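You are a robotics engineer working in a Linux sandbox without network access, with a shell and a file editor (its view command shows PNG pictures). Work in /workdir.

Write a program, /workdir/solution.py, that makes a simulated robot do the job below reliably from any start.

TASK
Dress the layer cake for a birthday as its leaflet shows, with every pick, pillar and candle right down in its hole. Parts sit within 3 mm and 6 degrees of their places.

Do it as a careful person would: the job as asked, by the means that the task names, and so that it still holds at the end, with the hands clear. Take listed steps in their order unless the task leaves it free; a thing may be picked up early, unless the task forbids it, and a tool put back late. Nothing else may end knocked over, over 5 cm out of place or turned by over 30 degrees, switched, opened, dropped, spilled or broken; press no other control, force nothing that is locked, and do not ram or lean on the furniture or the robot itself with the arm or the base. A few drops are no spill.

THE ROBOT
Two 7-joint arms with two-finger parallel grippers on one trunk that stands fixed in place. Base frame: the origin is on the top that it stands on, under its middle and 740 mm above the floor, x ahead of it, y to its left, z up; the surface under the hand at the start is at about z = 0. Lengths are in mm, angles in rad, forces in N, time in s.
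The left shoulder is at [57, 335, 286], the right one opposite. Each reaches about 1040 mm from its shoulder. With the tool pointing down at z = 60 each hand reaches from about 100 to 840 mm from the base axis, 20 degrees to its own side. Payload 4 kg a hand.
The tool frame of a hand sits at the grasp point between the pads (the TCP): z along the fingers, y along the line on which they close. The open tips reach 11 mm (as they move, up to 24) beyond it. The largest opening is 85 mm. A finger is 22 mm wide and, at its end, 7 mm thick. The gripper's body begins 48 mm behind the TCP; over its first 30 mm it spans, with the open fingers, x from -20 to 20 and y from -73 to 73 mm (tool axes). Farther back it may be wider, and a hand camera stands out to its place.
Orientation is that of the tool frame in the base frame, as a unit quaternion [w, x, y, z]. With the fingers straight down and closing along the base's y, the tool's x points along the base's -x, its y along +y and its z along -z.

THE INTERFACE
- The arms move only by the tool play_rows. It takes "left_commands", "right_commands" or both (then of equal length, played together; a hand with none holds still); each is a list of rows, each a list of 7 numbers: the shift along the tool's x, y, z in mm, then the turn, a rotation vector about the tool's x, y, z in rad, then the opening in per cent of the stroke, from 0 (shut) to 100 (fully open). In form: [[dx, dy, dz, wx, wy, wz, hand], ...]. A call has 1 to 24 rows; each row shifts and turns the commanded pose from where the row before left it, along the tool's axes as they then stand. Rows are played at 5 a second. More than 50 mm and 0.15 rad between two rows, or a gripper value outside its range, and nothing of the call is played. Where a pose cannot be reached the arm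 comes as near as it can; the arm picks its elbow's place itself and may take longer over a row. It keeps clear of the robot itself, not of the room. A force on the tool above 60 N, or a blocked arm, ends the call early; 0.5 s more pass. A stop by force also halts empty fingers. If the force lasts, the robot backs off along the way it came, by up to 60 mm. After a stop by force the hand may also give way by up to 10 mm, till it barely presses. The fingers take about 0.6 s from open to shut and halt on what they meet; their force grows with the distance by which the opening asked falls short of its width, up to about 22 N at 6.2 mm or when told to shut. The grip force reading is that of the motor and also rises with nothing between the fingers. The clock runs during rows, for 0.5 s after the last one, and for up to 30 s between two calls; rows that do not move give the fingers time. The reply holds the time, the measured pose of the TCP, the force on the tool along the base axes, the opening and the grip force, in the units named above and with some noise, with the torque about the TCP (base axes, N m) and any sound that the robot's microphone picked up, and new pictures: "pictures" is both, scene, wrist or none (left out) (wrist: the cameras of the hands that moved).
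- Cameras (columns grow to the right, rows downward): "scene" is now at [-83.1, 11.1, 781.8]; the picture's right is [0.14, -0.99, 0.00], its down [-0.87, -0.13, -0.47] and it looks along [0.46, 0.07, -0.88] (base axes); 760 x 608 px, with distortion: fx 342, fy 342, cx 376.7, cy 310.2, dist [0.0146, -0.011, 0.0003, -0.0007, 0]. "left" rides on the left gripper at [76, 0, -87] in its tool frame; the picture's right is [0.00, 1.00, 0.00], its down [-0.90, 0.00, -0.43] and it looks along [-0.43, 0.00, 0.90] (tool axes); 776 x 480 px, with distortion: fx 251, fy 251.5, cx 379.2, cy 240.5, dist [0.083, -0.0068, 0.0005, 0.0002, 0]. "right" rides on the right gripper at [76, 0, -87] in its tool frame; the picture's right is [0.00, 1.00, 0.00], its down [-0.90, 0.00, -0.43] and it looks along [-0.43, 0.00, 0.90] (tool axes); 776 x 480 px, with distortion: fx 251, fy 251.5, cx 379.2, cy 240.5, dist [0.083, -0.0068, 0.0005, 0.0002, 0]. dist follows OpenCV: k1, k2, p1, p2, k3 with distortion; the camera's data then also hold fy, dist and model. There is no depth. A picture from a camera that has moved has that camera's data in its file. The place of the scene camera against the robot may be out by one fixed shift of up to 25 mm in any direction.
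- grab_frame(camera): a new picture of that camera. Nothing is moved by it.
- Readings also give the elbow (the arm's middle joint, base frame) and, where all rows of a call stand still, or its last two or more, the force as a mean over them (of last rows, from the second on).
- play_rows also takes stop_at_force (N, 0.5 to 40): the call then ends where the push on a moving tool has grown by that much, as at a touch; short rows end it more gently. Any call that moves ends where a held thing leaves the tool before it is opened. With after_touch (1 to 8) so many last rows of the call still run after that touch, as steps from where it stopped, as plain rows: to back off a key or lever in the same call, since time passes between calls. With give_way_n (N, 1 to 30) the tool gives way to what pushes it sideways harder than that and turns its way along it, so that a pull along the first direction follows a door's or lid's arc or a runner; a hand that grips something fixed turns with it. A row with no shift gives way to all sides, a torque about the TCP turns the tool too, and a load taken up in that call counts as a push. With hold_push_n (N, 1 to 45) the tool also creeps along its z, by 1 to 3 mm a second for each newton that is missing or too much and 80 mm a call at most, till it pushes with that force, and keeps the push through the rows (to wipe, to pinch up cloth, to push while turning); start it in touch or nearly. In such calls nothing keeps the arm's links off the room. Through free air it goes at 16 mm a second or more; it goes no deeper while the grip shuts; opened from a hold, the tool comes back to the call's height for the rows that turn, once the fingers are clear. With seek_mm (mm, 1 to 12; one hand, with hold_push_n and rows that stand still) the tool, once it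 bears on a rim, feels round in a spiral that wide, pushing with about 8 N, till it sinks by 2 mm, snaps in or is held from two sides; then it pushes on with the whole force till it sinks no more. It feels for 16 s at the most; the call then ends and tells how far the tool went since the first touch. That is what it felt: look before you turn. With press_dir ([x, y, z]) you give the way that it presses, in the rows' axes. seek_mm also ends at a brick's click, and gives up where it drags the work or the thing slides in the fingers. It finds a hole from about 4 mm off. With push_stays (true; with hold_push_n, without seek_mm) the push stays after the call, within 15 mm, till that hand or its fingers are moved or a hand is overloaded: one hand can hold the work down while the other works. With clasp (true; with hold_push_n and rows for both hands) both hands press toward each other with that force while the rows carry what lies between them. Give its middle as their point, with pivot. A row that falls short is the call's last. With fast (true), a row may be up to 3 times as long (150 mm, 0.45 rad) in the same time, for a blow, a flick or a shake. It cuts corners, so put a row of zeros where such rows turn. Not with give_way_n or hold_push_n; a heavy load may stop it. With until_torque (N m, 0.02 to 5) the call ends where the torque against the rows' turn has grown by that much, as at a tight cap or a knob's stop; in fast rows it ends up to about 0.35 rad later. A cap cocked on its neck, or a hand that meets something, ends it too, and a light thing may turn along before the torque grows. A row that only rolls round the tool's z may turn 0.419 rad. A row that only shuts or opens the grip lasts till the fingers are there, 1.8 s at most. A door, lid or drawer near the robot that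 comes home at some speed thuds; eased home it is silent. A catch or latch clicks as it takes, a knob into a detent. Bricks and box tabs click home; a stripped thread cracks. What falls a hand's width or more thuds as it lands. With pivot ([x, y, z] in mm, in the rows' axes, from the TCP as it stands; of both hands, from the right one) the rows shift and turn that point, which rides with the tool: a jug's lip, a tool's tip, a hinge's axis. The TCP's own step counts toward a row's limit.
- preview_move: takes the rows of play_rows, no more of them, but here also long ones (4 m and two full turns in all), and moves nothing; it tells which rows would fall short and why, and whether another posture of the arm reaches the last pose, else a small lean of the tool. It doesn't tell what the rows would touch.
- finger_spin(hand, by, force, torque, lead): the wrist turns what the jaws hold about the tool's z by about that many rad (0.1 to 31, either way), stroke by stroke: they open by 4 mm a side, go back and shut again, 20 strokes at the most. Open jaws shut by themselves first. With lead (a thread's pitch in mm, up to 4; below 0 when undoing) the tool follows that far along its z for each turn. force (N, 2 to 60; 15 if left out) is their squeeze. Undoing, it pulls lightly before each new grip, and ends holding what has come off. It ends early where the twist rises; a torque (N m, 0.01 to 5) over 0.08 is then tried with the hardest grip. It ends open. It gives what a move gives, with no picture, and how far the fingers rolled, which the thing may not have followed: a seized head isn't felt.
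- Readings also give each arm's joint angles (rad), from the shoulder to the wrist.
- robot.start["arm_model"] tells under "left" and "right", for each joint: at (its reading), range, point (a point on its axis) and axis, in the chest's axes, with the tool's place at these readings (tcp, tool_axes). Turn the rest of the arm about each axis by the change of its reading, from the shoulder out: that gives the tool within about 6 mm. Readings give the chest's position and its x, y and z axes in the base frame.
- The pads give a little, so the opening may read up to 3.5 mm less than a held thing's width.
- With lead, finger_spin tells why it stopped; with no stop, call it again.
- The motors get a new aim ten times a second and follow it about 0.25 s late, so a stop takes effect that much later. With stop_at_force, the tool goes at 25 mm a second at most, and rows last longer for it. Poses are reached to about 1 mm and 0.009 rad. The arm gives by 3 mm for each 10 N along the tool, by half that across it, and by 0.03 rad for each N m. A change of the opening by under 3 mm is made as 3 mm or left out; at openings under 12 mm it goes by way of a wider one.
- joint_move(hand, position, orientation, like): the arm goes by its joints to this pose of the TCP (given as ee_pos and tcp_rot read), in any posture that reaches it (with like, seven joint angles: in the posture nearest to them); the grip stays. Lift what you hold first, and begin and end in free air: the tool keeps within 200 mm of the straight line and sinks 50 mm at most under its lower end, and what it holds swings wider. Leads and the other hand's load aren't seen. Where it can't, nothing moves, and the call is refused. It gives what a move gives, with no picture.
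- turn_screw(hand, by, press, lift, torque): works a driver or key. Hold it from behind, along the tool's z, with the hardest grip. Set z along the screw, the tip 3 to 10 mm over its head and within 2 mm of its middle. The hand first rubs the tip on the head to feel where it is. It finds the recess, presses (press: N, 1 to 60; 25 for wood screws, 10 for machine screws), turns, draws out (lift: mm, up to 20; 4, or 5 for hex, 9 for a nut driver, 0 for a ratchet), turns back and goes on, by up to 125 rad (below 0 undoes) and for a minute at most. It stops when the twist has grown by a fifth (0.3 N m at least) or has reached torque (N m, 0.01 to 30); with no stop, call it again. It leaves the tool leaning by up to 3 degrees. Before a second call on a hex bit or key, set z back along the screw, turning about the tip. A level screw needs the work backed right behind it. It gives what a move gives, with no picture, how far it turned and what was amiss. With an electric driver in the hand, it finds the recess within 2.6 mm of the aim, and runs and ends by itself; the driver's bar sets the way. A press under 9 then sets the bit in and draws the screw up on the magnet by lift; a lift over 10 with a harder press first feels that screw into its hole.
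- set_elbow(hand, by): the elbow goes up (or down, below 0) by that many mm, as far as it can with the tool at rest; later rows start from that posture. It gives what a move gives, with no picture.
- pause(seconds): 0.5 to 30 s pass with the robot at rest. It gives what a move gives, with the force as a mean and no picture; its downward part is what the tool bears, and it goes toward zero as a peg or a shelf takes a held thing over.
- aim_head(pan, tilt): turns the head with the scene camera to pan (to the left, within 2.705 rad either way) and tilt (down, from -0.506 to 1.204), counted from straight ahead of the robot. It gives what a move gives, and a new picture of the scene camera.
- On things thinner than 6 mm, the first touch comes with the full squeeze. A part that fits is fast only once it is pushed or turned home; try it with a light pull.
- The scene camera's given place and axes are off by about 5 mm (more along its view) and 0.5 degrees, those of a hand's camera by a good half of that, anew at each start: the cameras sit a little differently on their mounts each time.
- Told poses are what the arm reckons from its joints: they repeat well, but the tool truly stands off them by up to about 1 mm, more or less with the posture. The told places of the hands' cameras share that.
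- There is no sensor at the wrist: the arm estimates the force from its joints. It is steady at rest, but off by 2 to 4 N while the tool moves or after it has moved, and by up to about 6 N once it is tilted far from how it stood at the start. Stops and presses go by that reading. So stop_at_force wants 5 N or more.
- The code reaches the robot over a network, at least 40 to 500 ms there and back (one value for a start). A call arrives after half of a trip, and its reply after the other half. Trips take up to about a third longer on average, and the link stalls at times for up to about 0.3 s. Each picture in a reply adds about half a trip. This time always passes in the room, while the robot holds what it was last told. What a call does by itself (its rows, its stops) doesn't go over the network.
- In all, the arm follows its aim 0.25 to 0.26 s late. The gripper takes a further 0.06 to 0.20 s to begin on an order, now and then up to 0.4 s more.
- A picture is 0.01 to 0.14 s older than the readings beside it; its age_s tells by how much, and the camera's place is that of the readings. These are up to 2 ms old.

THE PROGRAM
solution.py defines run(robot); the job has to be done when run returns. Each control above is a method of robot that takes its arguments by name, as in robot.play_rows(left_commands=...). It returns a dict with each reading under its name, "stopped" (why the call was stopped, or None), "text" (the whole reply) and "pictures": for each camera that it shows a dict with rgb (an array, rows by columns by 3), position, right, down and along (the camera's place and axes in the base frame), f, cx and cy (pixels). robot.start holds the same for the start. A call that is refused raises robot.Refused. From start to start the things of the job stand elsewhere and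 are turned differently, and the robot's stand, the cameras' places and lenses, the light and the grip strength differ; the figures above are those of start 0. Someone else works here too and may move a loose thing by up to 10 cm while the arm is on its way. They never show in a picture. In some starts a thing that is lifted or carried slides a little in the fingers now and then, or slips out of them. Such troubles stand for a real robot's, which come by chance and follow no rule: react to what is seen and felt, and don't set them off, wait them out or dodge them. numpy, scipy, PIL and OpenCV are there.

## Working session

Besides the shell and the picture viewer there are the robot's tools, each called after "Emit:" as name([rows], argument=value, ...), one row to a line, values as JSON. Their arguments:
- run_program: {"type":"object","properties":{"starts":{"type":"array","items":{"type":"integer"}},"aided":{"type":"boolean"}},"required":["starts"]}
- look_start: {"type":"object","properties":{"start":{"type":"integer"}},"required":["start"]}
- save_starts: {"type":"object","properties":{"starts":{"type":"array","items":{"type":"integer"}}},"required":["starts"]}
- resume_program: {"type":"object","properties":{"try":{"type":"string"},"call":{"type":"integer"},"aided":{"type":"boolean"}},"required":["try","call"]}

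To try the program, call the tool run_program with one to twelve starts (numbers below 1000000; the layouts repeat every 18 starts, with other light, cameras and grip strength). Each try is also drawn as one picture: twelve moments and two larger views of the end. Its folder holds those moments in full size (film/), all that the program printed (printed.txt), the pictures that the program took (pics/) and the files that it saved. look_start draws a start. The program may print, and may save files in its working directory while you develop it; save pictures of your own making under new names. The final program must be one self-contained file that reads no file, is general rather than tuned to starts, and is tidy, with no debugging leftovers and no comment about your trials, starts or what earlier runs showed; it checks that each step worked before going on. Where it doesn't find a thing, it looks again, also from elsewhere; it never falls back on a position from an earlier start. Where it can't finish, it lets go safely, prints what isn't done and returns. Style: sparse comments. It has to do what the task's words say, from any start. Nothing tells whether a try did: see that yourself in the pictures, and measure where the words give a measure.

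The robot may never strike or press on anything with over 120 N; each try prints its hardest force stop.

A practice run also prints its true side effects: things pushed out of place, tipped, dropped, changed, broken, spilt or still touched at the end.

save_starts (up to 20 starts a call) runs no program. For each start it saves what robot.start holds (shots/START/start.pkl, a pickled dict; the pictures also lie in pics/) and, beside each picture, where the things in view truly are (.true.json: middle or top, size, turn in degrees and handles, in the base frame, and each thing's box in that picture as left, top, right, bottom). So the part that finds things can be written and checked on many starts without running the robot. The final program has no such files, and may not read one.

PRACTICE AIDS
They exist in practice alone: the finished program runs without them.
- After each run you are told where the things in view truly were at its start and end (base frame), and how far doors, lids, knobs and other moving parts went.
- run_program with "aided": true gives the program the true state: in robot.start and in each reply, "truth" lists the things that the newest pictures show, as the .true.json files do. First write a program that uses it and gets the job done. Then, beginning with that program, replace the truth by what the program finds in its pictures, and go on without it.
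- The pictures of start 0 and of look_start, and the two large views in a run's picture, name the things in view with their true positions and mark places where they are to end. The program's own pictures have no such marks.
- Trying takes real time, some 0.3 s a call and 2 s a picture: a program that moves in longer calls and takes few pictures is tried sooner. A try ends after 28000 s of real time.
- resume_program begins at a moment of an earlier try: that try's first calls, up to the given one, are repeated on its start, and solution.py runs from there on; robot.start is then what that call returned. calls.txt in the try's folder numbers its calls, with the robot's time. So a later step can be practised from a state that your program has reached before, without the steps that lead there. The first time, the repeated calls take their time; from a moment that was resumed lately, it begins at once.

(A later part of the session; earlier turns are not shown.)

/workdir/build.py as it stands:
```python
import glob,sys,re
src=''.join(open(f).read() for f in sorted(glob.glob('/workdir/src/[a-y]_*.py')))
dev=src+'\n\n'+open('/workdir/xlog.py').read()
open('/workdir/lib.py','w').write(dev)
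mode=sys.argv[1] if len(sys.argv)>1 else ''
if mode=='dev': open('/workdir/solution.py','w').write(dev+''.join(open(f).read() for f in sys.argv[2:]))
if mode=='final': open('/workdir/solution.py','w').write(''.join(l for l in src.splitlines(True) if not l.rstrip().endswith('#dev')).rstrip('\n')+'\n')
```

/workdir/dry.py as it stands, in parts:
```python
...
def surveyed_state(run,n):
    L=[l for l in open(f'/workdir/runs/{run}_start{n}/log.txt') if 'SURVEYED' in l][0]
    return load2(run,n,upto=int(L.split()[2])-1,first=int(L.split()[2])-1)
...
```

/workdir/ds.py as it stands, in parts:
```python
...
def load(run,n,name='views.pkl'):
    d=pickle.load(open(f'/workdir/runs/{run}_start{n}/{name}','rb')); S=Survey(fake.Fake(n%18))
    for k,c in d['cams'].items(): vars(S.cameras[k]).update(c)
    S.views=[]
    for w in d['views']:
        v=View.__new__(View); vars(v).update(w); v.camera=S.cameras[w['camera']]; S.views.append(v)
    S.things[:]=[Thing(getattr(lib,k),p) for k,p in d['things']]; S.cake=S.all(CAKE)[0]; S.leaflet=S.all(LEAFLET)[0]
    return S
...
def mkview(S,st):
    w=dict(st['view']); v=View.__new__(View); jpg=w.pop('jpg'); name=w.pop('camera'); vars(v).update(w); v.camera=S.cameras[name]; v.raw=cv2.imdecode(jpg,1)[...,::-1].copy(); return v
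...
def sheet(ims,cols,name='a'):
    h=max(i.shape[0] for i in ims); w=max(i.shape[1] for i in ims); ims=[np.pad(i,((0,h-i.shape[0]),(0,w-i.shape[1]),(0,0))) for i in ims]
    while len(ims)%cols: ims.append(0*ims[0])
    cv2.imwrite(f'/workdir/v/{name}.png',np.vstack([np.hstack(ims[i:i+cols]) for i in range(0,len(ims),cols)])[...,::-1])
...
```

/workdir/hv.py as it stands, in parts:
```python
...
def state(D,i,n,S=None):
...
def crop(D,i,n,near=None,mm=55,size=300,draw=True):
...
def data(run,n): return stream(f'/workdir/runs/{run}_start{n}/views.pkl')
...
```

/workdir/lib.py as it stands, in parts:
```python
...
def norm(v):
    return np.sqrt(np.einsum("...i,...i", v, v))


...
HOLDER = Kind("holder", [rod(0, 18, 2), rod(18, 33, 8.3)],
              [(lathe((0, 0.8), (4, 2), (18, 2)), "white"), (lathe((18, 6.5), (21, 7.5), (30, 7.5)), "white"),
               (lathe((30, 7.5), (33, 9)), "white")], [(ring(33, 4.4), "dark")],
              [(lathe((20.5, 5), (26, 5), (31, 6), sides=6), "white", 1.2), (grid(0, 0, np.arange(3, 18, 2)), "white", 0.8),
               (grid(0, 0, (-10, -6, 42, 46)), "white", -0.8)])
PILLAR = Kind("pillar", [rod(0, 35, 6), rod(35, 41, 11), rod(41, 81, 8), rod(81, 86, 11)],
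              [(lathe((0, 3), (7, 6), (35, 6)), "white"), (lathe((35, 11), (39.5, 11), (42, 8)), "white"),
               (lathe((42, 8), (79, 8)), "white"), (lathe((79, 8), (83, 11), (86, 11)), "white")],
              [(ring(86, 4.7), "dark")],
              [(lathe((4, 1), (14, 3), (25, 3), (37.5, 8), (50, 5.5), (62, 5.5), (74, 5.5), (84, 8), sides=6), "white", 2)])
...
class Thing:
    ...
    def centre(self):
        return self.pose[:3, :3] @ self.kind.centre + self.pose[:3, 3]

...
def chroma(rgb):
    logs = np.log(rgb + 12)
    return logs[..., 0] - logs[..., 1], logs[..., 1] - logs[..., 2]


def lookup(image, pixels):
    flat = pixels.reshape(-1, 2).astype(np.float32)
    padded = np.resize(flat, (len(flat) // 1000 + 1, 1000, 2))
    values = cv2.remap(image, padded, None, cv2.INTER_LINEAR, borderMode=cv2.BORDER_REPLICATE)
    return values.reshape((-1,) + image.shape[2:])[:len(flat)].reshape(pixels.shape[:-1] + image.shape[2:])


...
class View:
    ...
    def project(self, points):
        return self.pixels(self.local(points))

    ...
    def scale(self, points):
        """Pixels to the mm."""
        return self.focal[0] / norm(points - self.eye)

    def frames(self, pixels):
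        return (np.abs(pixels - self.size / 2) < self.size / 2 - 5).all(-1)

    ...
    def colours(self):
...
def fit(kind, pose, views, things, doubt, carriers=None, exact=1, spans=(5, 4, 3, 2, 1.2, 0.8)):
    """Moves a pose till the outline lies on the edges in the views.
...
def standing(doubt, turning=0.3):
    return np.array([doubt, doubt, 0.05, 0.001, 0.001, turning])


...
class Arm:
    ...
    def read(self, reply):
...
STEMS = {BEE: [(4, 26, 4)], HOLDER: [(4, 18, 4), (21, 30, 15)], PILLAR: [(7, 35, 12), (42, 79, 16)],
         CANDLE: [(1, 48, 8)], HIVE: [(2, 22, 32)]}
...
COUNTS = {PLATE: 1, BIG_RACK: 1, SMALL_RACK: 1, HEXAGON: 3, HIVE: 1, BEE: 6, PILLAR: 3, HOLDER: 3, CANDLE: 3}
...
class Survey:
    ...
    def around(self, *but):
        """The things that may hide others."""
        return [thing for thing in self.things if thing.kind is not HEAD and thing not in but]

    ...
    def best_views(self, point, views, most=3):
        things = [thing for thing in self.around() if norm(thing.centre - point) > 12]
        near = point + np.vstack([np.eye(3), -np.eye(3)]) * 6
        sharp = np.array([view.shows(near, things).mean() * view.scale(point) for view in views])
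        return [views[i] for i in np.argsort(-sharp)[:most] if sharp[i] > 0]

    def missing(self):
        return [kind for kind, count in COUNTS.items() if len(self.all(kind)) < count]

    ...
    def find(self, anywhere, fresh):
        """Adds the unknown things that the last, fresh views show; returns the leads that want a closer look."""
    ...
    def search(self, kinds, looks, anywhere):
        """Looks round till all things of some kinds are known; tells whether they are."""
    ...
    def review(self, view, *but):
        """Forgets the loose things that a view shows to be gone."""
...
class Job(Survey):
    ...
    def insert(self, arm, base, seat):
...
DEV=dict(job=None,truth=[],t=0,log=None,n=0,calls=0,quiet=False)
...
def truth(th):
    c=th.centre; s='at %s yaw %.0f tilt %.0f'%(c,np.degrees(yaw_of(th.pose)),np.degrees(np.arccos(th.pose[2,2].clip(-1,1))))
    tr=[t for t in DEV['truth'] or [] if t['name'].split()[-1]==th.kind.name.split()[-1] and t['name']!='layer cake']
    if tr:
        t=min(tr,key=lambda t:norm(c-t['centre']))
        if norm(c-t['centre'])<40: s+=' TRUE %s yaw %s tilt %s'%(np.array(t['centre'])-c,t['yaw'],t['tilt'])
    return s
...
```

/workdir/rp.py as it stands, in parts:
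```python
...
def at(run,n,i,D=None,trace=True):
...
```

View /workdir/v/a.png

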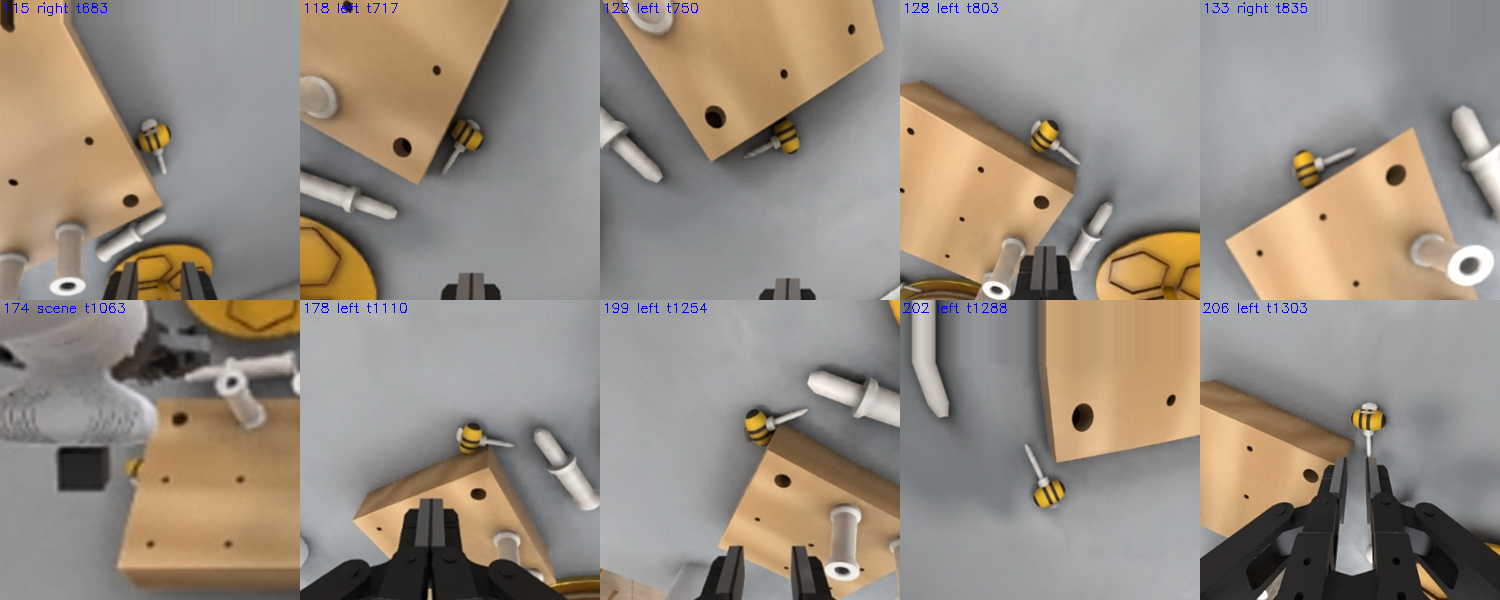

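```bash
cd /workdir && awk '$1>=1290 && $1<=1340' runs/026_start110/log.txt | cut -c1-200; grep -n "rack" runs/026_start110/printed.txt | head -3; cat rp.py; cat t/q18.py; cat xlog.py | head -70
```

```text
1293 697 205   refit bee match 0.63 n 58 vote 0.88 shown 1.00 d [ 1.4  1.3 -0. ] [0.  0.  5.6]
1293 697 205   refit rack match 0.09 n 102 vote 0.51 shown 0.93 d [-2.3 -0.4  0. ] [-0.  0.  1.]
1297 698 205   plan left hand over w 4 gap 3.8 [-0.2 -0.1 -1. ] [-12.7  -0.   20.2] [ 1.  0. -0.]
1300 700 206   refit bee match 0.67 n 55 vote 0.89 shown 1.00 d [-1.5  0.3 -0. ] [ 0.  -0.  -4.6]
1300 700 206   refit rack match 0.09 n 80 vote 0.35 shown 0.74 d [0.8 0.3 0. ] [-0.   0.   0.9]
1303 702 207   refit bee match 0.72 n 57 vote 0.91 shown 0.91 d [ 0.4  0.2 -0. ] [ 0.  -0.   1.7]
1303 702 207   refit rack match 0.12 n 73 vote 0.46 shown 0.64 d [0.5 1.  0. ] [-0.   0.   1.4]
1304 703 207 STOP play_rows stopped in row 3 (left hand): the force on the tool changed by as much as was asked; the c
1304 703 207 !!  the left arm did not get there: stopped in row 3 (left hand): the force on the tool changed by as much as was asked; the commanded pose now lies on the row's line, as far along as the
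1306 705 208   cake 0.50 0.50 [2.1 0.2 0. ] -0.7 
1306 705 208 == bee at [351.7 370.5   8. ] yaw -149 tilt 90 TRUE [ 0.3 -1.5 -2. ] yaw 28.0 tilt 79
1307 706 208   plan left hand over w 4 gap 4.1 [-0.2 -0.1 -1. ] [-12.7   0.   20.2] [ 1. -0. -0.]
1310 708 209   refit bee match 0.71 n 54 vote 0.90 shown 1.00 d [-0.2 -0.2 -0. ] [ 0.  -0.  -1.1]
1310 708 209   refit rack match 0.10 n 79 vote 0.50 shown 0.68 d [0.2 0.3 0. ] [0.  0.  1.6]
1313 710 210   refit bee match 0.72 n 59 vote 0.91 shown 0.91 d [ 0.   0.2 -0. ] [ 0.  -0.   0.3]
1313 710 210   refit rack match 0.11 n 75 vote 0.57 shown 0.61 d [-0.5  0.8  0. ] [0.  0.  1.4]
1315 711 210 STOP play_rows stopped in row 4 (left hand): the force on the tool changed by as much as was asked; the c
1315 711 210 !!  the left arm did not get there: stopped in row 4 (left hand): the force on the tool changed by as much as was asked; the commanded pose now lies on the row's line, as far along as the
1316 713 211   cake 0.51 0.51 [2.1 0.2 0. ] -1.0 
1316 713 211 == bee at [351.6 370.4   8. ] yaw -150 tilt 90 TRUE [ 0.4 -1.4 -2. ] yaw 28.0 tilt 79
1321 715 212   refit bee match 0.69 n 55 vote 0.95 shown 1.00 d [ 0.7 -0.2 -0. ] [-0.   0.   3.2]
1321 715 212   refit rack match 0.06 n 97 vote 0.41 shown 0.86 d [-1.3 -0.3  0. ] [ 0. -0.  2.]
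1325 716 212   plan left hand over w 4 gap 4.1 [-0.2 -0.1 -1. ] [-12.7   0.   20.4] [ 1.  0. -0.]
1328 718 213   refit bee match 0.69 n 54 vote 0.89 shown 1.00 d [-0.6 -0.1 -0. ] [-0.   0.  -1.9]
1328 718 213   refit rack match 0.08 n 79 vote 0.48 shown 0.70 d [ 0.2  0.8 -0. ] [0.  0.  1.6]
1331 720 214   refit bee match 0.71 n 60 vote 0.91 shown 0.91 d [-0.1  0.3 -0. ] [ 0.  -0.  -0.7]
1331 720 214   refit rack match 0.11 n 76 vote 0.53 shown 0.62 d [0.2 0.6 0. ] [-0.   0.   1.2]
1332 721 214 STOP play_rows stopped in row 4 (left hand): the force on the tool changed by as much as was asked; the c
1332 721 214 !!  the left arm did not get there: stopped in row 4 (left hand): the force on the tool changed by as much as was asked; the commanded pose now lies on the row's line, as far along as the
1334 723 215   cake 0.50 0.50 [2.1 0.2 0. ] -0.7 
1334 723 215 == bee at [351.7 370.6   8. ] yaw -150 tilt 90 TRUE [ 0.3 -1.6 -2. ] yaw 28.0 tilt 79
"""replay planning from a recorded state: J=at(run,n,i)"""
import lib,fake,sys
from hv import *
def at(run,n,i,D=None,trace=True):
    D=D or data(run,n); F=fake.Fake(n%18); J=state(D,i,n,Job(F))
    for a in J.arms: F.q[a.name]=a.q.copy(); F.w[a.name]=a.width; a.aim=a.pose; a.opening=0 if a.held else a.width
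    c=J.all(NEXT_PLACE)[0].pose; fixed=[J.things[0],J.leaflet]
    J.table=Floor(0,lambda p:(distance(p+12*Z,fixed)>-6)&(norm(p)<850)&(distance(p,[Thing(WORK_PLACE,c)])<0))
    rep=F.rep; w0={a.name:a.width for a in J.arms}
    def rep2():
        o=rep()
        for a in J.arms:
            if a.held: o[a.name+'_gripper_width']=w0[a.name]
        return o
    F.rep=rep2
    for t in J.things:
        if t.kind in COUNTS and not t.placed and not (t.kind in RACK_SEATS and t.pose[2,2]>0.9): t.level=0
        t.merit=.8
    J.D=D
    return J
_ot=Arm.travel
def trace():
    def tr(s,poses,shared=False):
        try: _ot(s,poses,shared); print('  travel ok',s.name,poses[0][:3,3].round(),shared)
        except NoWay as e:
            g=s.posture_for(poses,shared); g2=s.posture_for(poses,True)
            ends=np.array([s.q]+([g] if g is not None else []))
            print('  FAIL',s.name,'from',s.pose[:3,3].round(),s.pose[:3,2],'to',poses[0][:3,3].round(),poses[0][:3,2],shared,str(e)[-12:],'post',g is not None,g2 is not None,'room',s.free_room(ends,False),s.free_room(ends,True),'other',s.other.pose[:3,3].round(),sys._getframe(2).f_code.co_name,'slack',slack(s.q).round(2)); raise
    Arm.travel=tr
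import sys,time; sys.path.insert(0,'/workdir'); sys.path.insert(0,'/workdir/t')
from rp import *
D=data('025',30); J=at('025',30,199,D); J.views=[mkview(J,D[199])]; J.find(True,1)
for th in J.all(BEE):
    if th.centre[0]>650:
        seat=J.cake.pose@STEPS[0][2][0]
        pl=list(itertools.islice(pick_plans(J.arms,th,seat,None),10)); print(th.centre,[(a.name,w,u,p[:3,2].round(2)) for a,p,w,u in pl[:3]])
        pu=list(itertools.islice(push_plans(J.arms,th,J.table),30)); print({tuple((w[3]-w[2])[:2,3].round().tolist()):0 for _,a,w in pu})
J=at('025',30,114,D); th=min(J.all(BEE),key=lambda t:norm(t.centre-[477,137,8]))
seat=min(J.cake.pose@STEPS[0][2],key=lambda s:norm(s[:3,3]-[302,0,50]))
for sp in (None,*J.arms): print(sp and sp.name,[(a.name,w,u) for a,p,w,u in itertools.islice(pick_plans(J.arms,th,seat,sp),3)])
import pickle,time,traceback,os
np.set_printoptions(precision=1,suppress=True,linewidth=200)
DEV=dict(job=None,truth=[],t=0,log=None,n=0,calls=0,quiet=False)
def note(*a):
    s=' '.join(str(x) for x in a)
    if DEV['log']: DEV['log'].write('%4d %3d %3d %s\n'%(DEV['t'],DEV['calls'],DEV['n'],s)); DEV['log'].flush()
    elif not DEV['quiet']: print(s)
def kname(kind): return next(k for k,v in globals().items() if v is kind)
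def record(S,views,reply):
    if not DEV['log']: return
    for w in views:
        d={k:v for k,v in vars(w).items() if k not in('rgb','colours','camera','raw')}
        d.update(camera=w.camera.name,jpg=cv2.imencode('.jpg',w.raw[...,::-1],[cv2.IMWRITE_JPEG_QUALITY,97,cv2.IMWRITE_JPEG_SAMPLING_FACTOR,cv2.IMWRITE_JPEG_SAMPLING_FACTOR_444])[1])
        st=dict(view=d,cams={k:dict(vars(c)) for k,c in S.cameras.items()},things=[(kname(t.kind),t.pose.copy(),t.placed) for t in S.things],
                arms=[dict(pose=a.pose,q=a.q,width=a.width,grip=a.grip,held=S.things.index(a.held) if a.held in S.things else None) for a in S.arms],truth=reply.get('truth'),t=DEV['t'])
        with open('views.pkl','ab') as f: pickle.dump(st,f)
        DEV['n']+=1
def change(a,b,kind):
    return 'd %s %s'%(apply(b,kind.centre[None])[0]-apply(a,kind.centre[None])[0],np.degrees(a[:3,:3]@untwist(inv(a)@b)[3:]))
def truth(th):
    c=th.centre; s='at %s yaw %.0f tilt %.0f'%(c,np.degrees(yaw_of(th.pose)),np.degrees(np.arccos(th.pose[2,2].clip(-1,1))))
    tr=[t for t in DEV['truth'] or [] if t['name'].split()[-1]==th.kind.name.split()[-1] and t['name']!='layer cake']
    if tr:
        t=min(tr,key=lambda t:norm(c-t['centre']))
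        if norm(c-t['centre'])<40: s+=' TRUE %s yaw %s tilt %s'%(np.array(t['centre'])-c,t['yaw'],t['tilt'])
    return s
class Spy:
    def __init__(s,r): s.r=r; s.Refused=r.Refused; s.start=r.start
    def __getattr__(s,k):
        def f(**a):
            try: o=getattr(s.r,k)(**a)
            except s.Refused as e: note('REFUSED',k,e); raise
            DEV['calls']+=1; DEV['t']=o.get('time',DEV['t'])
            if o.get('truth'): DEV['truth']=o['truth']
            with open('calls.pkl','ab') as fh: pickle.dump(dict(n=DEV['calls'],k=k,a=a,o={x:o[x] for x in o if x not in('pictures','truth','text','arm_model')},aims=[x.aim for x in DEV['job'].arms]),fh)
            if DEV['calls']>=DEV.get('limit',1e9): raise KeyboardInterrupt
            if o.get('stopped'):
                note('STOP',k,o['stopped'][:90])
                if 'blocked' in o['stopped'] or 'force' in o['stopped'] and 'asked' not in o['stopped']:
                    note('   at',{x:o[x] for x in o if x.endswith(('ee_pos','angles','ft_force'))},{x:a[x] for x in a if x in('position','like')})
                    DEV['job'].overview()
            for l in o.get('text','').splitlines():
                if l.lower().startswith(('sound','heard','microphone')) or 'thud' in l: note('SOUND',l[:150])
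            return o
        return f
def watch(job):
    DEV.update(job=job,log=open('log.txt','w'))
    job.robot=Spy(job.robot)
    for a in job.arms: a.robot=job.robot
    record(job,job.views,job.robot.start)
def surveyed(job):
    note('SURVEYED missing',[k.name for k in job.missing()],'cpu',round(time.process_time()))
    for c in job.cameras.values(): note(c.name,untwist(c.mount)*[1,1,1,1e3,1e3,1e3])
    if os.path.exists('/workdir/ONLY_SURVEY'): raise Trouble('survey only')
    _insist=job.insist
    def insist(action,tries):
        try: return _insist(action,tries)
        except Trouble as e:
            note('GAVE UP',e)
            if sum(t.placed for t in job.things)>7 or any(t.placed for t in job.all(PILLAR)) or all(t.placed for t in job.all(BEE)) and len(job.all(BEE))==6: raise
            DEV['gaveup']=DEV.get('gaveup',0)+1
            if DEV['gaveup']>2: raise
    if DEV['truth']: job.insist=insist
```

```bash
cd /workdir && grep -E 'refit rack|push|STOP|cand rack' runs/026_start110/log.txt | awk '$1>=670 && $1<=1640' | cut -c1-110; for f in runs/02[056]_start*/log.txt; do awk -v f=$f '/refit/ && $5!="cake" { for(i=1;i<=NF;i++) if($i=="match"){m=$(i+1);n=$(i+3);v=$(i+5)}; if(m<0.3 && n>=20) print f,$1,$5,m,n,v}' $f; done | grep -v pillar | awk '{print $1,$3}' | sort | uniq -c
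```

```text
 683 412 116   refit rack match 0.42 n 56 vote 0.61 shown 0.57 d [-0.3  1.  -0. ] [ 0.   0.  -0.2]
 696 414 116   push bee left [-0.6 -0.5 -0.7] [-34.   0.   0.]
 698 416 117   refit rack match 0.48 n 93 vote 0.26 shown 0.86 d [-0.2  0.9 -0. ] [ 0. -0.  0.]
 708 421 117 STOP play_rows stopped in row 9 (left hand): the force on the tool changed by as much as was aske
 723 429 121   refit rack match 0.40 n 79 vote 0.79 shown 0.81 d [ 0.1  1.4 -0. ] [ 0.  -0.   0.1]
 731 430 121   push bee left [-0.6 -0.5 -0.7] [-34.   0.   0.]
 733 432 122   refit rack match 0.51 n 95 vote 0.25 shown 0.89 d [-0.1 -0.8 -0. ] [ 0.  -0.   0.1]
 758 444 126   refit rack match 0.56 n 97 vote 0.67 shown 0.82 d [ 0.4 -0.2 -0. ] [ 0.  0. -0.]
 782 447 126   push bee left [-0.1 -0.6 -0.8] [32.8  8.8  0. ]
 785 449 127   refit rack match 0.58 n 83 vote 0.52 shown 0.83 d [ 0.2  0.9 -0. ] [0.  0.  0.3]
 808 461 131   refit rack match 0.60 n 97 vote 0.75 shown 0.88 d [ 0.  -0.4 -0. ] [ 0. -0. -0.]
 815 462 131   push bee left [-0.3 -0.5 -0.8] [-34.   0.   0.]
 817 464 132   refit rack match 0.65 n 79 vote 0.40 shown 0.73 d [-0.1 -0.2 -0. ] [ 0.  -0.  -0.1]
 842 478 136   refit rack match 0.67 n 97 vote 0.81 shown 0.92 d [ 0.1 -0.1 -0. ] [ 0. -0. -0.]
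 855 479 136   push bee left [-0.1 -0.6 -0.8] [32.8  8.8  0. ]
 857 481 137   refit rack match 0.74 n 101 vote 0.83 shown 0.94 d [ 0.1  0.  -0. ] [ 0. -0.  0.]
 885 495 141   refit rack match 0.68 n 99 vote 0.68 shown 0.88 d [ 0.1  0.4 -0. ] [ 0.  -0.   0.1]
 889 497 142   refit rack match 0.65 n 84 vote 0.46 shown 0.85 d [-0.5 -0.3 -0. ] [ 0.  -0.  -0.1]
 898 498 142   push bee left [-0.6 -0.5 -0.7] [-34.   0.   0.]
 901 500 143   refit rack match 0.67 n 87 vote 0.20 shown 0.89 d [ 0.   0.3 -0. ] [ 0.  -0.  -0.1]
 927 513 147   refit rack match 0.67 n 90 vote 0.65 shown 0.87 d [-0.2 -1.3 -0. ] [ 0.  -0.  -0.1]
 941 514 147   push bee left [-0.1 -0.6 -0.8] [32.8  8.8  0. ]
 943 516 148   refit rack match 0.71 n 71 vote 0.41 shown 0.71 d [-0.1  0.4 -0. ] [ 0.  0. -0.]
1072 573 176   refit rack match 0.66 n 97 vote 0.75 shown 0.90 d [ 0.2 -0.4 -0. ] [ 0.  -0.  -0.2]
1087 574 176   push bee left [-0.1 -0.6 -0.8] [57.  15.3  0. ]
1089 576 177   refit rack match 0.74 n 80 vote 0.50 shown 0.74 d [-0.3  0.5 -0. ] [ 0.  0. -0.]
1118 588 180   push bee right [ 0.3 -0.2 -0.9] [-80.6 -80.6   0. ]
1254 680 200   refit rack match 0.65 n 86 vote 0.67 shown 0.80 d [ 0.2 -0.3 -0. ] [ 0.  -0.  -0.1]
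1267 683 200   push bee left [-0.3 -0.2 -0.9] [-80.6  80.6   0. ]
1269 685 201   refit rack match 0.56 n 69 vote 0.86 shown 0.76 d [ 0.2 -0.2 -0. ] [0.  0.  0.2]
1280 688 201 STOP play_rows stopped in row 18 (left hand): the force on the tool changed by as much as was ask
1293 697 205   refit rack match 0.09 n 102 vote 0.51 shown 0.93 d [-2.3 -0.4  0. ] [-0.  0.  1.]
1300 700 206   refit rack match 0.09 n 80 vote 0.35 shown 0.74 d [0.8 0.3 0. ] [-0.   0.   0.9]
1303 702 207   refit rack match 0.12 n 73 vote 0.46 shown 0.64 d [0.5 1.  0. ] [-0.   0.   1.4]
1304 703 207 STOP play_rows stopped in row 3 (left hand): the force on the tool changed by as much as was aske
1310 708 209   refit rack match 0.10 n 79 vote 0.50 shown 0.68 d [0.2 0.3 0. ] [0.  0.  1.6]
1313 710 210   refit rack match 0.11 n 75 vote 0.57 shown 0.61 d [-0.5  0.8  0. ] [0.  0.  1.4]
1315 711 210 STOP play_rows stopped in row 4 (left hand): the force on the tool changed by as much as was aske
1321 715 212   refit rack match 0.06 n 97 vote 0.41 shown 0.86 d [-1.3 -0.3  0. ] [ 0. -0.  2.]
1328 718 213   refit rack match 0.08 n 79 vote 0.48 shown 0.70 d [ 0.2  0.8 -0. ] [0.  0.  1.6]
1331 720 214   refit rack match 0.11 n 76 vote 0.53 shown 0.62 d [0.2 0.6 0. ] [-0.   0.   1.2]
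1332 721 214 STOP play_rows stopped in row 4 (left hand): the force on the tool changed by as much as was aske
1341 725 215   push bee left [-0.3 -0.2 -0.9] [-59.4  59.4   0. ]
1343 727 216   refit rack match 0.05 n 106 vote 0.49 shown 0.96 d [-0.7  0.3  0. ] [0.  0.  1.4]
1469 812 233   refit rack match 0.03 n 103 vote 0.36 shown 0.87 d [0.1 0.4 0. ] [0.  0.  1.2]
1473 814 234   refit rack match 0.07 n 69 vote 0.18 shown 0.71 d [-0.2  0.  -0. ] [-0.  -0.   0.9]
1579 890 246   cand rack 0.63 [287. 268.  21.] 1.0
1582 892 247   refit rack match 0.56 n 107 vote 0.83 shown 0.92 d [ 1.3  0.1 -0. ] [ 0.  -0.  -0.2]
1591 895 248   refit rack match 0.50 n 104 vote 0.88 shown 0.95 d [-0.  -0.5 -0. ] [-0.  -0.   0.1]
1597 899 249   refit rack match 0.64 n 93 vote 0.91 shown 0.88 d [-0.3  0.1 -0. ] [ 0.  -0.  -0.1]
1601 901 250   refit rack match 0.60 n 91 vote 0.90 shown 0.86 d [ 0.2 -0.1 -0. ] [ 0.  -0.  -0.1]
      7 runs/020_start10/log.txt bee
      2 runs/020_start6/log.txt bee
      1 runs/020_start7/log.txt rack
      2 runs/020_start8/log.txt bee
      4 runs/020_start8/log.txt candle
      4 runs/020_start8/log.txt rack
      1 runs/025_start27/log.txt hexagon
      1 runs/025_start29/log.txt plate
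      1 runs/025_start30/log.txt bee
      1 runs/025_start30/log.txt rack
      1 runs/025_start33/log.txt hexagon
      1 runs/025_start34/log.txt bee
      1 runs/026_start108/log.txt holder
     12 runs/026_start110/log.txt rack
      1 runs/026_start111/log.txt bee
      1 runs/026_start113/log.txt bee
     22 runs/026_start113/log.txt holder
```

```bash
cd /workdir && grep -E '!!|lost|push|==|plan|cand|explore' runs/026_start113/log.txt | awk '$1>=1790 && $1<2000' | cut -c1-120; python - <<'E'
import sys; sys.path.insert(0,'/workdir')
from hv import *
D=data('026',113)
idx=[i for i in range(288,314) if D[i]['view']['camera']!='scene' and norm(D[i]['view']['told'][:2,3]-[345,225])<200][:10]
ims=[crop(D,i,113,np.array([345,225,10.]),130,300,False) for i in idx]
sheet(ims,5)
E
```

```text
1793 1092 287   explore [340. 270.   9.] ['pillar']
1799 1095 289   cand pillar 0.65 [338. 231.  11.] -0.02
1799 1095 289   cand pillar 0.24 [333. 197.  11.] -0.02
1799 1095 289 == pillar at [338.5 231.3  10.9] yaw -93 tilt 91 TRUE [-0.5  2.7  0.1] yaw -8.0 tilt 91
1823 1100 290   push bee right [-0.4  0.7 -0.5] [21.7 81.1  0. ]
1839 1107 291 !!  the right arm did not get there: stopped in row 10 (right hand): the force on the tool changed by as m
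1843 1110 292   explore [ 331. -237.   37.] ['bee', 'pillar']
1850 1114 294   cand pillar 0.24 [ 280. -260.   39.] -0.02
1850 1114 294   cand pillar 0.23 [ 281. -270.   39.] -0.02
1850 1114 294   cand pillar 0.21 [ 328. -262.   39.] -0.02
1850 1114 294   cand pillar 0.21 [ 333. -241.   39.] -0.02
1850 1114 294   cand pillar 0.21 [ 281. -268.   39.] -0.02
1850 1114 294   explore [367. 255.   9.] ['bee', 'pillar']
1862 1118 296   cand bee 0.51 [359. 245.  18.] -0.71
1862 1118 296   cand pillar 0.42 [341. 236.  11.] -0.02
1862 1118 296   cand pillar 0.42 [341. 236.  11.] -0.02
1862 1118 296   cand pillar 0.22 [335. 209.  11.] -0.02
1862 1118 296 == pillar at [340.9 236.   10.9] yaw -98 tilt 91 TRUE [-2.9 -0.   0.1] yaw -9.0 tilt 91
1882 1122 297   push bee left [-0.3 -0.2 -0.9] [ 21.7 -81.1   0. ]
1896 1128 298 !!  the pillar can't be gripped where it is
1897 1130 299   explore [ 289. -228.   37.] ['bee', 'pillar']
1907 1134 301   cand bee 0.21 [286. -83.  75.] 1.0
1907 1134 301   cand pillar 0.32 [ 286. -248.   39.] -0.02
1907 1134 301   cand pillar 0.31 [ 287. -248.   39.] -0.02
1907 1134 301   cand pillar 0.31 [ 329. -257.   39.] -0.02
1907 1134 301   cand pillar 0.3 [ 277. -266.   39.] -0.02
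1907 1134 301   cand pillar 0.28 [ 331. -247.   39.] -0.02
1907 1134 301   cand pillar 0.24 [ 296. -244.   39.] -0.02
1907 1134 301   explore [ 334. -240.   37.] ['bee', 'pillar']
1912 1137 303   cand pillar 0.21 [ 300. -230.   39.] -0.02
1912 1137 303   cand pillar 0.21 [ 283. -274.   39.] -0.02
1912 1137 303   explore [358. 216.   9.] ['bee', 'pillar']
1927 1141 305   cand bee 0.45 [347. 204.   8.] 0.0
1927 1141 305   cand pillar 0.48 [339. 234.  11.] -0.02
1927 1141 305 == pillar at [338.6 234.4  10.9] yaw -96 tilt 91 TRUE [-0.6  0.6  0.1] yaw -11.0 tilt 91
1945 1145 306   push bee left [-0.3  0.1 -0.9] [-15.3 -57.    0. ]
1961 1153 307 !!  the pillar can't be gripped where it is
1963 1156 308   explore [343. 165.   9.] ['bee', 'pillar']
1968 1159 310   cand bee 0.55 [329. 156.   6.] 0.19
1968 1159 310   explore [ 331. -240.   37.] ['pillar']
1978 1163 312   cand pillar 0.27 [ 280. -270.   39.] -0.02
1978 1163 312   cand pillar 0.25 [ 282. -268.   39.] -0.02
1978 1163 312   cand pillar 0.25 [ 333. -248.   39.] -0.02
1978 1163 312   cand pillar 0.25 [ 326. -279.   39.] -0.02
1978 1163 312   cand pillar 0.25 [ 295. -230.   39.] -0.02
1978 1163 312   cand pillar 0.24 [ 333. -250.   39.] -0.02
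1978 1163 312   cand pillar 0.23 [ 332. -256.   39.] -0.02
1978 1163 312   explore [ 274. -282.   37.] ['pillar']
1992 1168 314   cand pillar 0.37 [ 280. -271.   39.] -0.02
1992 1168 314   cand pillar 0.35 [ 282. -268.   39.] -0.02
1992 1168 314   cand pillar 0.35 [ 284. -271.   39.] -0.02
1992 1168 314   cand pillar 0.35 [ 282. -265.   39.] -0.02
1992 1168 314   cand pillar 0.32 [ 283. -277.   39.] -0.02
1992 1168 314   cand holder 0.37 [ 258. -311.   35.] -0.0
1992 1168 314   cand holder 0.28 [ 309. -205.   35.] -0.0
1992 1168 314   cand holder 0.28 [ 315. -311.   35.] 0.0
1992 1168 314   cand holder 0.27 [ 323. -283.   35.] 0.0
1992 1168 314   cand holder 0.26 [ 257. -295.   35.] -0.0
1992 1168 314   cand holder 0.24 [ 282. -304.   35.] -0.0
1992 1168 314   cand holder 0.24 [ 340. -234.   35.] -0.0
1992 1168 314   cand holder 0.21 [ 284. -242.   35.] 0.0
1992 1168 314 == pillar at [ 280.  -270.6   38.6] yaw -111 tilt 91
```

View /workdir/v/a.png

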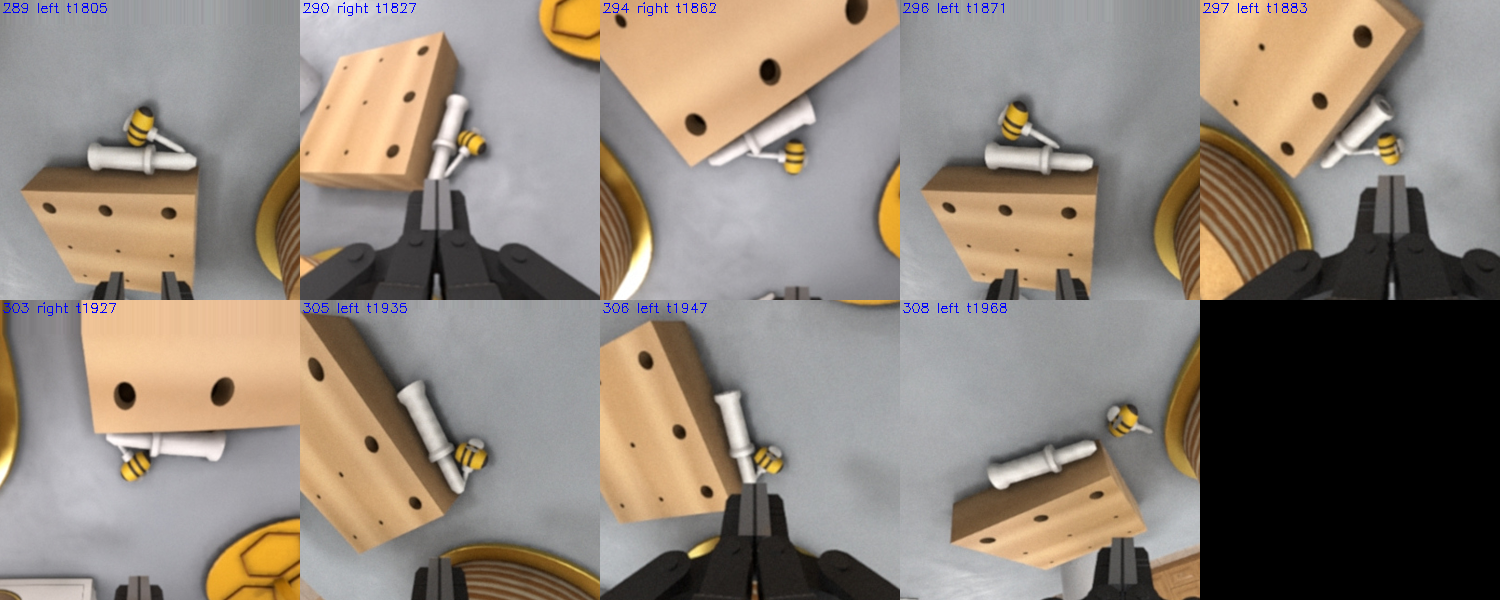

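```bash
cd /workdir && cat ds.py | head -40; ls shots/4 shots/4/pics; python -c "
import json;d=json.load(open('shots/4/pics/000_scene.true.json'));print(type(d), str(d)[:600])"; cat fake.py | head -50; ls runs | tr '\n' ' '
```

```text
from lib import *
import pickle,json
from geo import show
np.set_printoptions(precision=2,suppress=True,linewidth=200)
class Rb:
    def __init__(s,o): s.start=o
def start_views(n):
    o=pickle.load(open(f'/workdir/shots/{n}/start.pkl','rb')); arms=[Arm(Rb(o),k,[]) for k in('left','right')]
    return [View(Camera(k),o['pictures'][k],arms) for k in('scene','left','right')]
def truth(n): return json.load(open(f'/workdir/shots/{n}/pics/000_scene.true.json'))['things']
def overlay(v,kind,pose,things=(),k=3,half=None,img=None,label=''):
    c=apply(pose,kind.centre[None])[0]; u=v.project(c).round(); half=half or int(kind.radius*v.scale(c)*1.05+8)
    k=k if img is None else img/(2*half)
    im=cv2.resize(cv2.getRectSubPix(v.raw,(2*half,2*half),tuple(map(float,u-.5))),None,fx=k,fy=k,interpolation=cv2.INTER_CUBIC)
    p,n,col=outline(kind,pose,v,things)
    for a in (v.project(apply(pose,p))-u+half+.5)*k-.5: cv2.circle(im,tuple((a*16).round().astype(int).tolist()),10,(255,0,0),-1,cv2.LINE_AA,4)
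    cv2.putText(im,label,(2,11),0,.4,(0,0,255),1); return im
import lib,fake
def load(run,n,name='views.pkl'):
    d=pickle.load(open(f'/workdir/runs/{run}_start{n}/{name}','rb')); S=Survey(fake.Fake(n%18))
    for k,c in d['cams'].items(): vars(S.cameras[k]).update(c)
    S.views=[]
    for w in d['views']:
        v=View.__new__(View); vars(v).update(w); v.camera=S.cameras[w['camera']]; S.views.append(v)
    S.things[:]=[Thing(getattr(lib,k),p) for k,p in d['things']]; S.cake=S.all(CAKE)[0]; S.leaflet=S.all(LEAFLET)[0]
    return S
def report(S,n):
    out=[]
    for t in truth(n%18)[1:]:
        c=[x for x in S.things if x.kind.name.split()[-1]==t['name'].split()[-1] and x.kind is not CAKE]
        if not c: out.append(t['name']+' MISSING'); continue
        x=min(c,key=lambda x:norm(x.centre-t['centre'])); e=norm(x.centre-t['centre']); tl=np.degrees(np.arccos(x.pose[2,2].clip(-1,1)))
        if e>3.5 or abs(tl-t['tilt'])>8: out.append(f"{t['name']} {t['centre']} off {e:.0f} tilt {tl:.0f}/{t['tilt']}")
    return out
def mosaic(S,views=None,z=8,step=1.5,box=(-200,720,-620,680),marks=True):
    views=views or S.views
    xs=np.arange(box[1],box[0],-step); ys=np.arange(box[3],box[2],-step)
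    P=stack(*np.meshgrid(xs,ys,indexing='ij'),z)
    E=Evidence(views,[t for t in S.things if t.kind in (TRUNK,CAKE,LEAFLET)]); best=np.zeros(P.shape[:2]); im=np.zeros(P.shape,np.uint8)
    for v,f in zip(views,E.free):
shots/4:
pics
start.pkl

shots/4/pics:
000_left.json
000_left.png
000_left.true.json
000_right.json
000_right.png
000_right.true.json
000_scene.json
000_scene.png
000_scene.true.json
<class 'dict'> {'time_s': 0.0, 'things': [{'name': 'layer cake', 'centre': [345.0, 77.0, 39.0], 'size': [250.0, 250.0, 78.0], 'yaw': 180.0, 'tilt': 0, 'foot_top_z': [0.0, 78.0], 'box': [316, 276, 424, 386]}, {'name': 'cake pillar', 'centre': [468.0, 437.0, 11.0], 'size': [22.0, 22.0, 86.0], 'yaw': 92.0, 'tilt': 91, 'foot_top_z': [-1.0, 23.0], 'box': [230, 258, 246, 288]}, {'name': 'cake pillar', 'centre': [357.0, 315.0, 50.0], 'size': [22.0, 22.0, 86.0], 'yaw': -90.0, 'tilt': 0, 'foot_top_z': [7.0, 93.0], 'box': [258, 293, 273, 314]}, {'name': 'cake pillar', 'centre': [357.0, 260.0, 50.0], 'size': [22.0, 22.
import numpy as np,pickle
from scipy.spatial.transform import Rotation
import lib
class Fake:
    class Refused(Exception): pass
    def __init__(s,start=0):
        s.start=pickle.load(open(f'/workdir/shots/{start}/start.pkl','rb')); s.t=0; s.n={}
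        s.q={k:np.array(s.start[k+'_joint angles']) for k in('left','right')}; s.w={'left':85,'right':85}
    def rep(s):
        o=dict(stopped=None,time=s.t,text='',pictures=s.start['pictures'])
        for k,sd in(('left',1),('right',-1)):
            T=lib.links(s.q[k],sd)[-1]; o[k+'_ee_pos']=T[:3,3]; o[k+'_tcp_rot']=np.roll(Rotation.from_matrix(T[:3,:3]).as_quat(),1); o[k+'_joint angles']=s.q[k]; o[k+'_gripper_width']=s.w[k]; o[k+'_ft_force']=[0,0,0]
        return o
    def play_rows(s,left_commands=None,right_commands=None,**kw):
        for k,sd,rows in(('left',1,left_commands),('right',-1,right_commands)):
            if rows:
                T=lib.links(s.q[k],sd)[-1]
                for r in rows:
                    assert np.linalg.norm(r[:3])<=50 and np.linalg.norm(r[3:6])<=.15,r
                    T=T@lib.twist(np.array(r[:6])); s.q[k]=lib.pull(s.q[k],sd,T); s.w[k]=r[6]*.85
                s.t+=.5+.2*len(rows)
        s.n['rows']=s.n.get('rows',0)+1
        return s.rep()
    def joint_move(s,hand,position,orientation,like): s.t+=1+2.9*np.abs(s.q[hand]-like).max(); s.q[hand]=np.array(like); s.n['jm']=s.n.get('jm',0)+1; return s.rep()
    def pause(s,seconds): s.t+=seconds; return s.rep()
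    def grab_frame(s,camera): s.n['pic']=s.n.get('pic',0)+1; return s.rep()
002_start1 003_start0 004_start0 005_start0 006_start0 007_start0 008_start0 009_start0 009_start18 009_start36 010_start1 010_start12 011_start54 011_start56 011_start57 011_start58 011_start59 011_start60 011_start61 011_start62 011_start63 012_start72 012_start73 012_start74 012_start75 012_start76 012_start77 013_start87 013_start90 014_start0 014_start10 014_start3 015_start0 015_start1 015_start10 015_start3 016_start12 017_start0 018_start0 019_start0 019_start1 019_start2 019_start3 019_start4 019_start5 020_start10 020_start11 020_start6 020_start7 020_start8 020_start9 021_start11 022_start9 023_start9 024_start12 024_start13 024_start14 024_start15 024_start16 024_start17 025_start27 025_start29 025_start30 025_start31 025_start33 025_start34 026_start108 026_start109 026_start110 026_start111 026_start112 026_start113 
```

```bash
cd /workdir && python build.py && cat > t/r1.py <<'E'
"""replay surveys: python t/r1.py part -> per run found things vs truth, and (match,vote) of all accepted candidates"""
import sys,glob,re,time; sys.path.insert(0,'/workdir')
from rp import *
runs=[(m[1],int(m[2])) for f in sorted(glob.glob('/workdir/runs/02[0456]_start*')+glob.glob('/workdir/runs/019_*')) for m in [re.search(r'(\d+)_start(\d+)',f)]]
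part=int(sys.argv[1]); runs=runs[part::2]
if len(sys.argv)>2: runs=[r for r in runs if r[1] in map(int,sys.argv[2:])]
lib.DEV['quiet']=True
for run,n in runs:
    log=open(f'/workdir/runs/{run}_start{n}/log.txt').read().splitlines()
    last=int(next(l for l in log if 'SURVEYED' in l).split()[2]); first=int(next(l for l in log if 'cand' in l).split()[2])
    D=data(run,n); J=at(run,n,last-1,D); J.things[:]=[t for t in J.things if t.kind not in COUNTS]
    V=[mkview(J,D[i]) for i in range(last)]
    J.views=V[3:first]; J.find(False,len(J.views))
    for v in V[first:]:
        if v.camera.name!='scene': J.review(v); J.views.append(v); J.find(False,1)
    T=truth(n%18); out=[]
    for t in J.things:
        if t.kind in COUNTS and t.kind in STEMS:
            e=min([norm(t.centre-x['centre']) for x in T if x['name'].split()[-1]==t.kind.name.split()[-1]]+[999])
            if t.kind in (PILLAR,HOLDER) or t.merit<.45:
                vs=J.best_views(t.centre,J.views); m=fit(t.kind,t.pose,vs,J.around(t),standing(2))[1] if vs else -1
                out.append('%s%s %.2f/m%.2f'%(t.kind.name[0],'' if e<12 else '!'+str(t.centre.round()),t.merit,m))
    print(run,n,[k.name for k in J.missing()],' '.join(out),flush=True)
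E
(python t/r1.py 0 > /tmp/r1a.txt 2>&1 &  python t/r1.py 1 > /tmp/r1b.txt 2>&1; wait); cat /tmp/r1a.txt /tmp/r1b.txt | sort | cut -c1-260
```

```text
             ~~~~^^^^^^^^^^^^^^^^^^^^^^^^^^^^^^^^^^^
    last=int(next(l for l in log if 'SURVEYED' in l).split()[2]); first=int(next(l for l in log if 'cand' in l).split()[2])
  File "/workdir/t/r1.py", line 10, in <module>
019 0 ['holder'] b![168.  21.  10.] 0.43/m0.67 p 0.71/m0.61 c 0.44/m0.86 p 0.77/m0.75 p 0.77/m0.70 h 0.55/m0.69 h 0.53/m0.65
019 1 [] p 0.72/m0.64 p 0.49/m0.52 h 0.71/m0.69 p 0.40/m0.60 h 0.70/m0.70 h 0.62/m0.71
019 2 ['bee'] b 0.37/m0.67 p 0.62/m0.57 p 0.40/m0.39 h 0.44/m0.67 p 0.79/m0.79 h 0.67/m0.70 h 0.56/m0.57
019 3 [] p 0.61/m0.60 p 0.61/m0.54 h 0.53/m0.72 h 0.47/m0.75 b![327. 313.   6.] 0.41/m0.78 p 0.77/m0.67 h 0.76/m0.81
019 4 ['rack', 'candle'] p 0.74/m0.70 p 0.58/m-1.00 p![ 407. -158.   11.] 0.49/m0.02 h![473. 439.   8.] 0.44/m-1.00 h![496. 439.   8.] 0.34/m0.37 h![ 427. -232.    8.] 0.40/m0.20
019 5 ['holder'] p 0.65/m0.57 p 0.62/m0.77 p 0.71/m0.65 h 0.62/m0.48 h 0.41/m0.76
020 10 [] p 0.72/m0.53 p 0.55/m0.53 h 0.65/m0.74 p 0.76/m0.68 h 0.66/m0.71 h 0.66/m0.66 b 0.37/m0.66
020 11 [] p 0.61/m0.58 p 0.50/m0.52 p 0.57/m0.73 h 0.77/m0.78 h 0.77/m0.80 h 0.72/m0.75
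020 6 [] p 0.71/m0.64 p 0.68/m0.82 p 0.49/m0.48 h 0.60/m0.70 h 0.65/m0.79 h![ 347. -417.   15.] 0.38/m0.29 h 0.70/m0.78
020 7 [] p 0.67/m0.59 p 0.46/m0.59 p 0.39/m0.51 h 0.67/m0.72 h 0.73/m0.73 h 0.41/m0.71 b![228. 134.   6.] 0.37/m0.65
020 8 ['bee'] p 0.55/m0.51 p 0.51/m0.47 h 0.69/m0.68 h 0.54/m0.81 h 0.58/m0.66 b![214. 366.  18.] 0.44/m0.70 p 0.73/m0.68
024 12 ['plate', 'holder'] p 0.56/m0.60 p 0.49/m0.54 p 0.48/m0.73 b![539. 348.  10.] 0.44/m0.78
024 14 [] p 0.71/m0.52 p 0.67/m0.69 h 0.67/m0.81 p 0.74/m0.75 h 0.44/m0.78 h 0.66/m0.77
024 16 ['bee'] p 0.70/m0.57 p 0.59/m0.50 h 0.75/m0.64 p 0.69/m0.73 h 0.65/m0.73 h 0.57/m0.68
025 27 ['bee'] p 0.68/m0.61 p 0.62/m0.68 h 0.70/m0.76 h 0.45/m0.45 p 0.76/m0.65 b![260.  75.   4.] 0.44/m0.78 h 0.66/m0.78
025 30 ['bee'] p 0.74/m0.82 p 0.58/m0.61 p 0.45/m0.48 h 0.74/m0.82 h 0.73/m0.85 h 0.67/m0.74
025 33 ['bee'] p 0.53/m0.44 h 0.71/m0.74 p 0.83/m0.79 p 0.69/m0.68 h 0.67/m0.64 h 0.68/m0.81
026 108 [] p 0.54/m0.50 p 0.81/m0.77 p 0.77/m0.71 h 0.61/m0.70 h 0.60/m0.69 h 0.56/m0.60
026 110 ['bee', 'pillar'] p 0.55/m0.44 p 0.76/m0.76 h 0.71/m0.72 h 0.64/m0.71 h 0.53/m0.55
026 112 [] p 0.57/m0.56 p 0.57/m0.57 p![ 372. -206.   11.] 0.32/m-1.00 h 0.58/m0.65 h 0.54/m0.49 b 0.42/m0.64 h![ 112. -256.   17.] 0.38/m0.62 h![488. 440.   8.] 0.40/m0.18
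StopIteration
Traceback (most recent call last):
```

```bash
cd /workdir && cat > t/r2.py <<'E'
import sys; sys.path.insert(0,'/workdir')
from rp import *
ims=[]
for run,n,idx,p in (('026',112,(3,15,16,144,151),(403,-176,28)),('026',113,(129,299,312),(300,-250,28)),('019',4,(14,16),(403,-176,28))):
    D=data(run,n)
    for i in idx:
        S=state(D,i,n); v=mkview(S,D[i]); c=np.array(p,float); u=v.project(c).round(); half=int(110*v.scale(c))
        if not v.frames(u) : continue
        px=lookup(v.rgb,v.project(c[None]+[[-10,20,0],[-10,0,0],[-15,-30,0]])); raw=lookup(v.raw,v.project(c[None]+[[-10,20,0],[-10,0,0],[-15,-30,0]]))
        print(run,n,i,v.camera.name,v.camera.gain,raw.tolist(),np.round(chroma(px),2).T.tolist())
        cut=lambda im:cv2.resize(cv2.getRectSubPix(im,(2*half,2*half),tuple(map(float,u-.5))),(150,150))
        ims.append(np.vstack([cut(v.raw),cut(np.dstack([v.colours['tan'],v.colours['white'],v.colours['white']]))]))
sheet(ims,10)
E
python t/r2.py
```

```text
026 112 3 scene [1.   1.01 0.99] [[232, 193, 152], [176, 139, 103], [238, 204, 164]] [[0.1599999964237213, 0.23999999463558197], [0.18000000715255737, 0.27000001072883606], [0.14000000059604645, 0.23000000417232513]]
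026 112 15 right [1.06 1.   0.95] [[239, 221, 175], [238, 224, 179], [236, 221, 178]] [[0.12999999523162842, 0.25999999046325684], [0.11999999731779099, 0.25999999046325684], [0.11999999731779099, 0.25]]
026 112 16 scene [1.   1.01 0.99] [[227, 189, 150], [224, 186, 149], [226, 188, 151]] [[0.1599999964237213, 0.23000000417232513], [0.1599999964237213, 0.23000000417232513], [0.1599999964237213, 0.23000000417232513]]
026 112 144 left [1.03 1.   0.97] [[255, 255, 234], [254, 254, 242], [254, 254, 229]] [[0.029999999329447746, 0.11999999731779099], [0.029999999329447746, 0.07999999821186066], [0.029999999329447746, 0.14000000059604645]]
026 112 151 left [1.03 1.   0.97] [[253, 236, 188], [254, 241, 196], [254, 227, 182]] [[0.10000000149011612, 0.25], [0.07999999821186066, 0.23000000417232513], [0.12999999523162842, 0.23999999463558197]]
026 113 129 scene [0.92 1.03 1.06] [[254, 196, 146], [255, 199, 152], [41, 33, 28]] [[0.14000000059604645, 0.23999999463558197], [0.12999999523162842, 0.2199999988079071], [0.09000000357627869, 0.10000000149011612]]
026 113 299 left [1.01 1.   0.99] [[254, 236, 186], [253, 233, 182], [255, 230, 179]] [[0.07999999821186066, 0.23000000417232513], [0.09000000357627869, 0.23999999463558197], [0.10999999940395355, 0.23999999463558197]]
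026 113 312 left [1.01 1.   0.99] [[255, 245, 196], [253, 239, 192], [254, 237, 191]] [[0.05000000074505806, 0.2199999988079071], [0.05999999865889549, 0.20999999344348907], [0.07000000029802322, 0.20999999344348907]]
019 4 14 scene [1.04 1.01 0.96] [[255, 248, 211], [254, 242, 201], [253, 233, 193]] [[0.05000000074505806, 0.20999999344348907], [0.07999999821186066, 0.23000000417232513], [0.10999999940395355, 0.23000000417232513]]
019 4 16 scene [1.04 1.01 0.96] [[254, 244, 206], [255, 237, 198], [197, 176, 147]] [[0.05999999865889549, 0.2199999988079071], [0.09000000357627869, 0.2199999988079071], [0.12999999523162842, 0.20999999344348907]]
```

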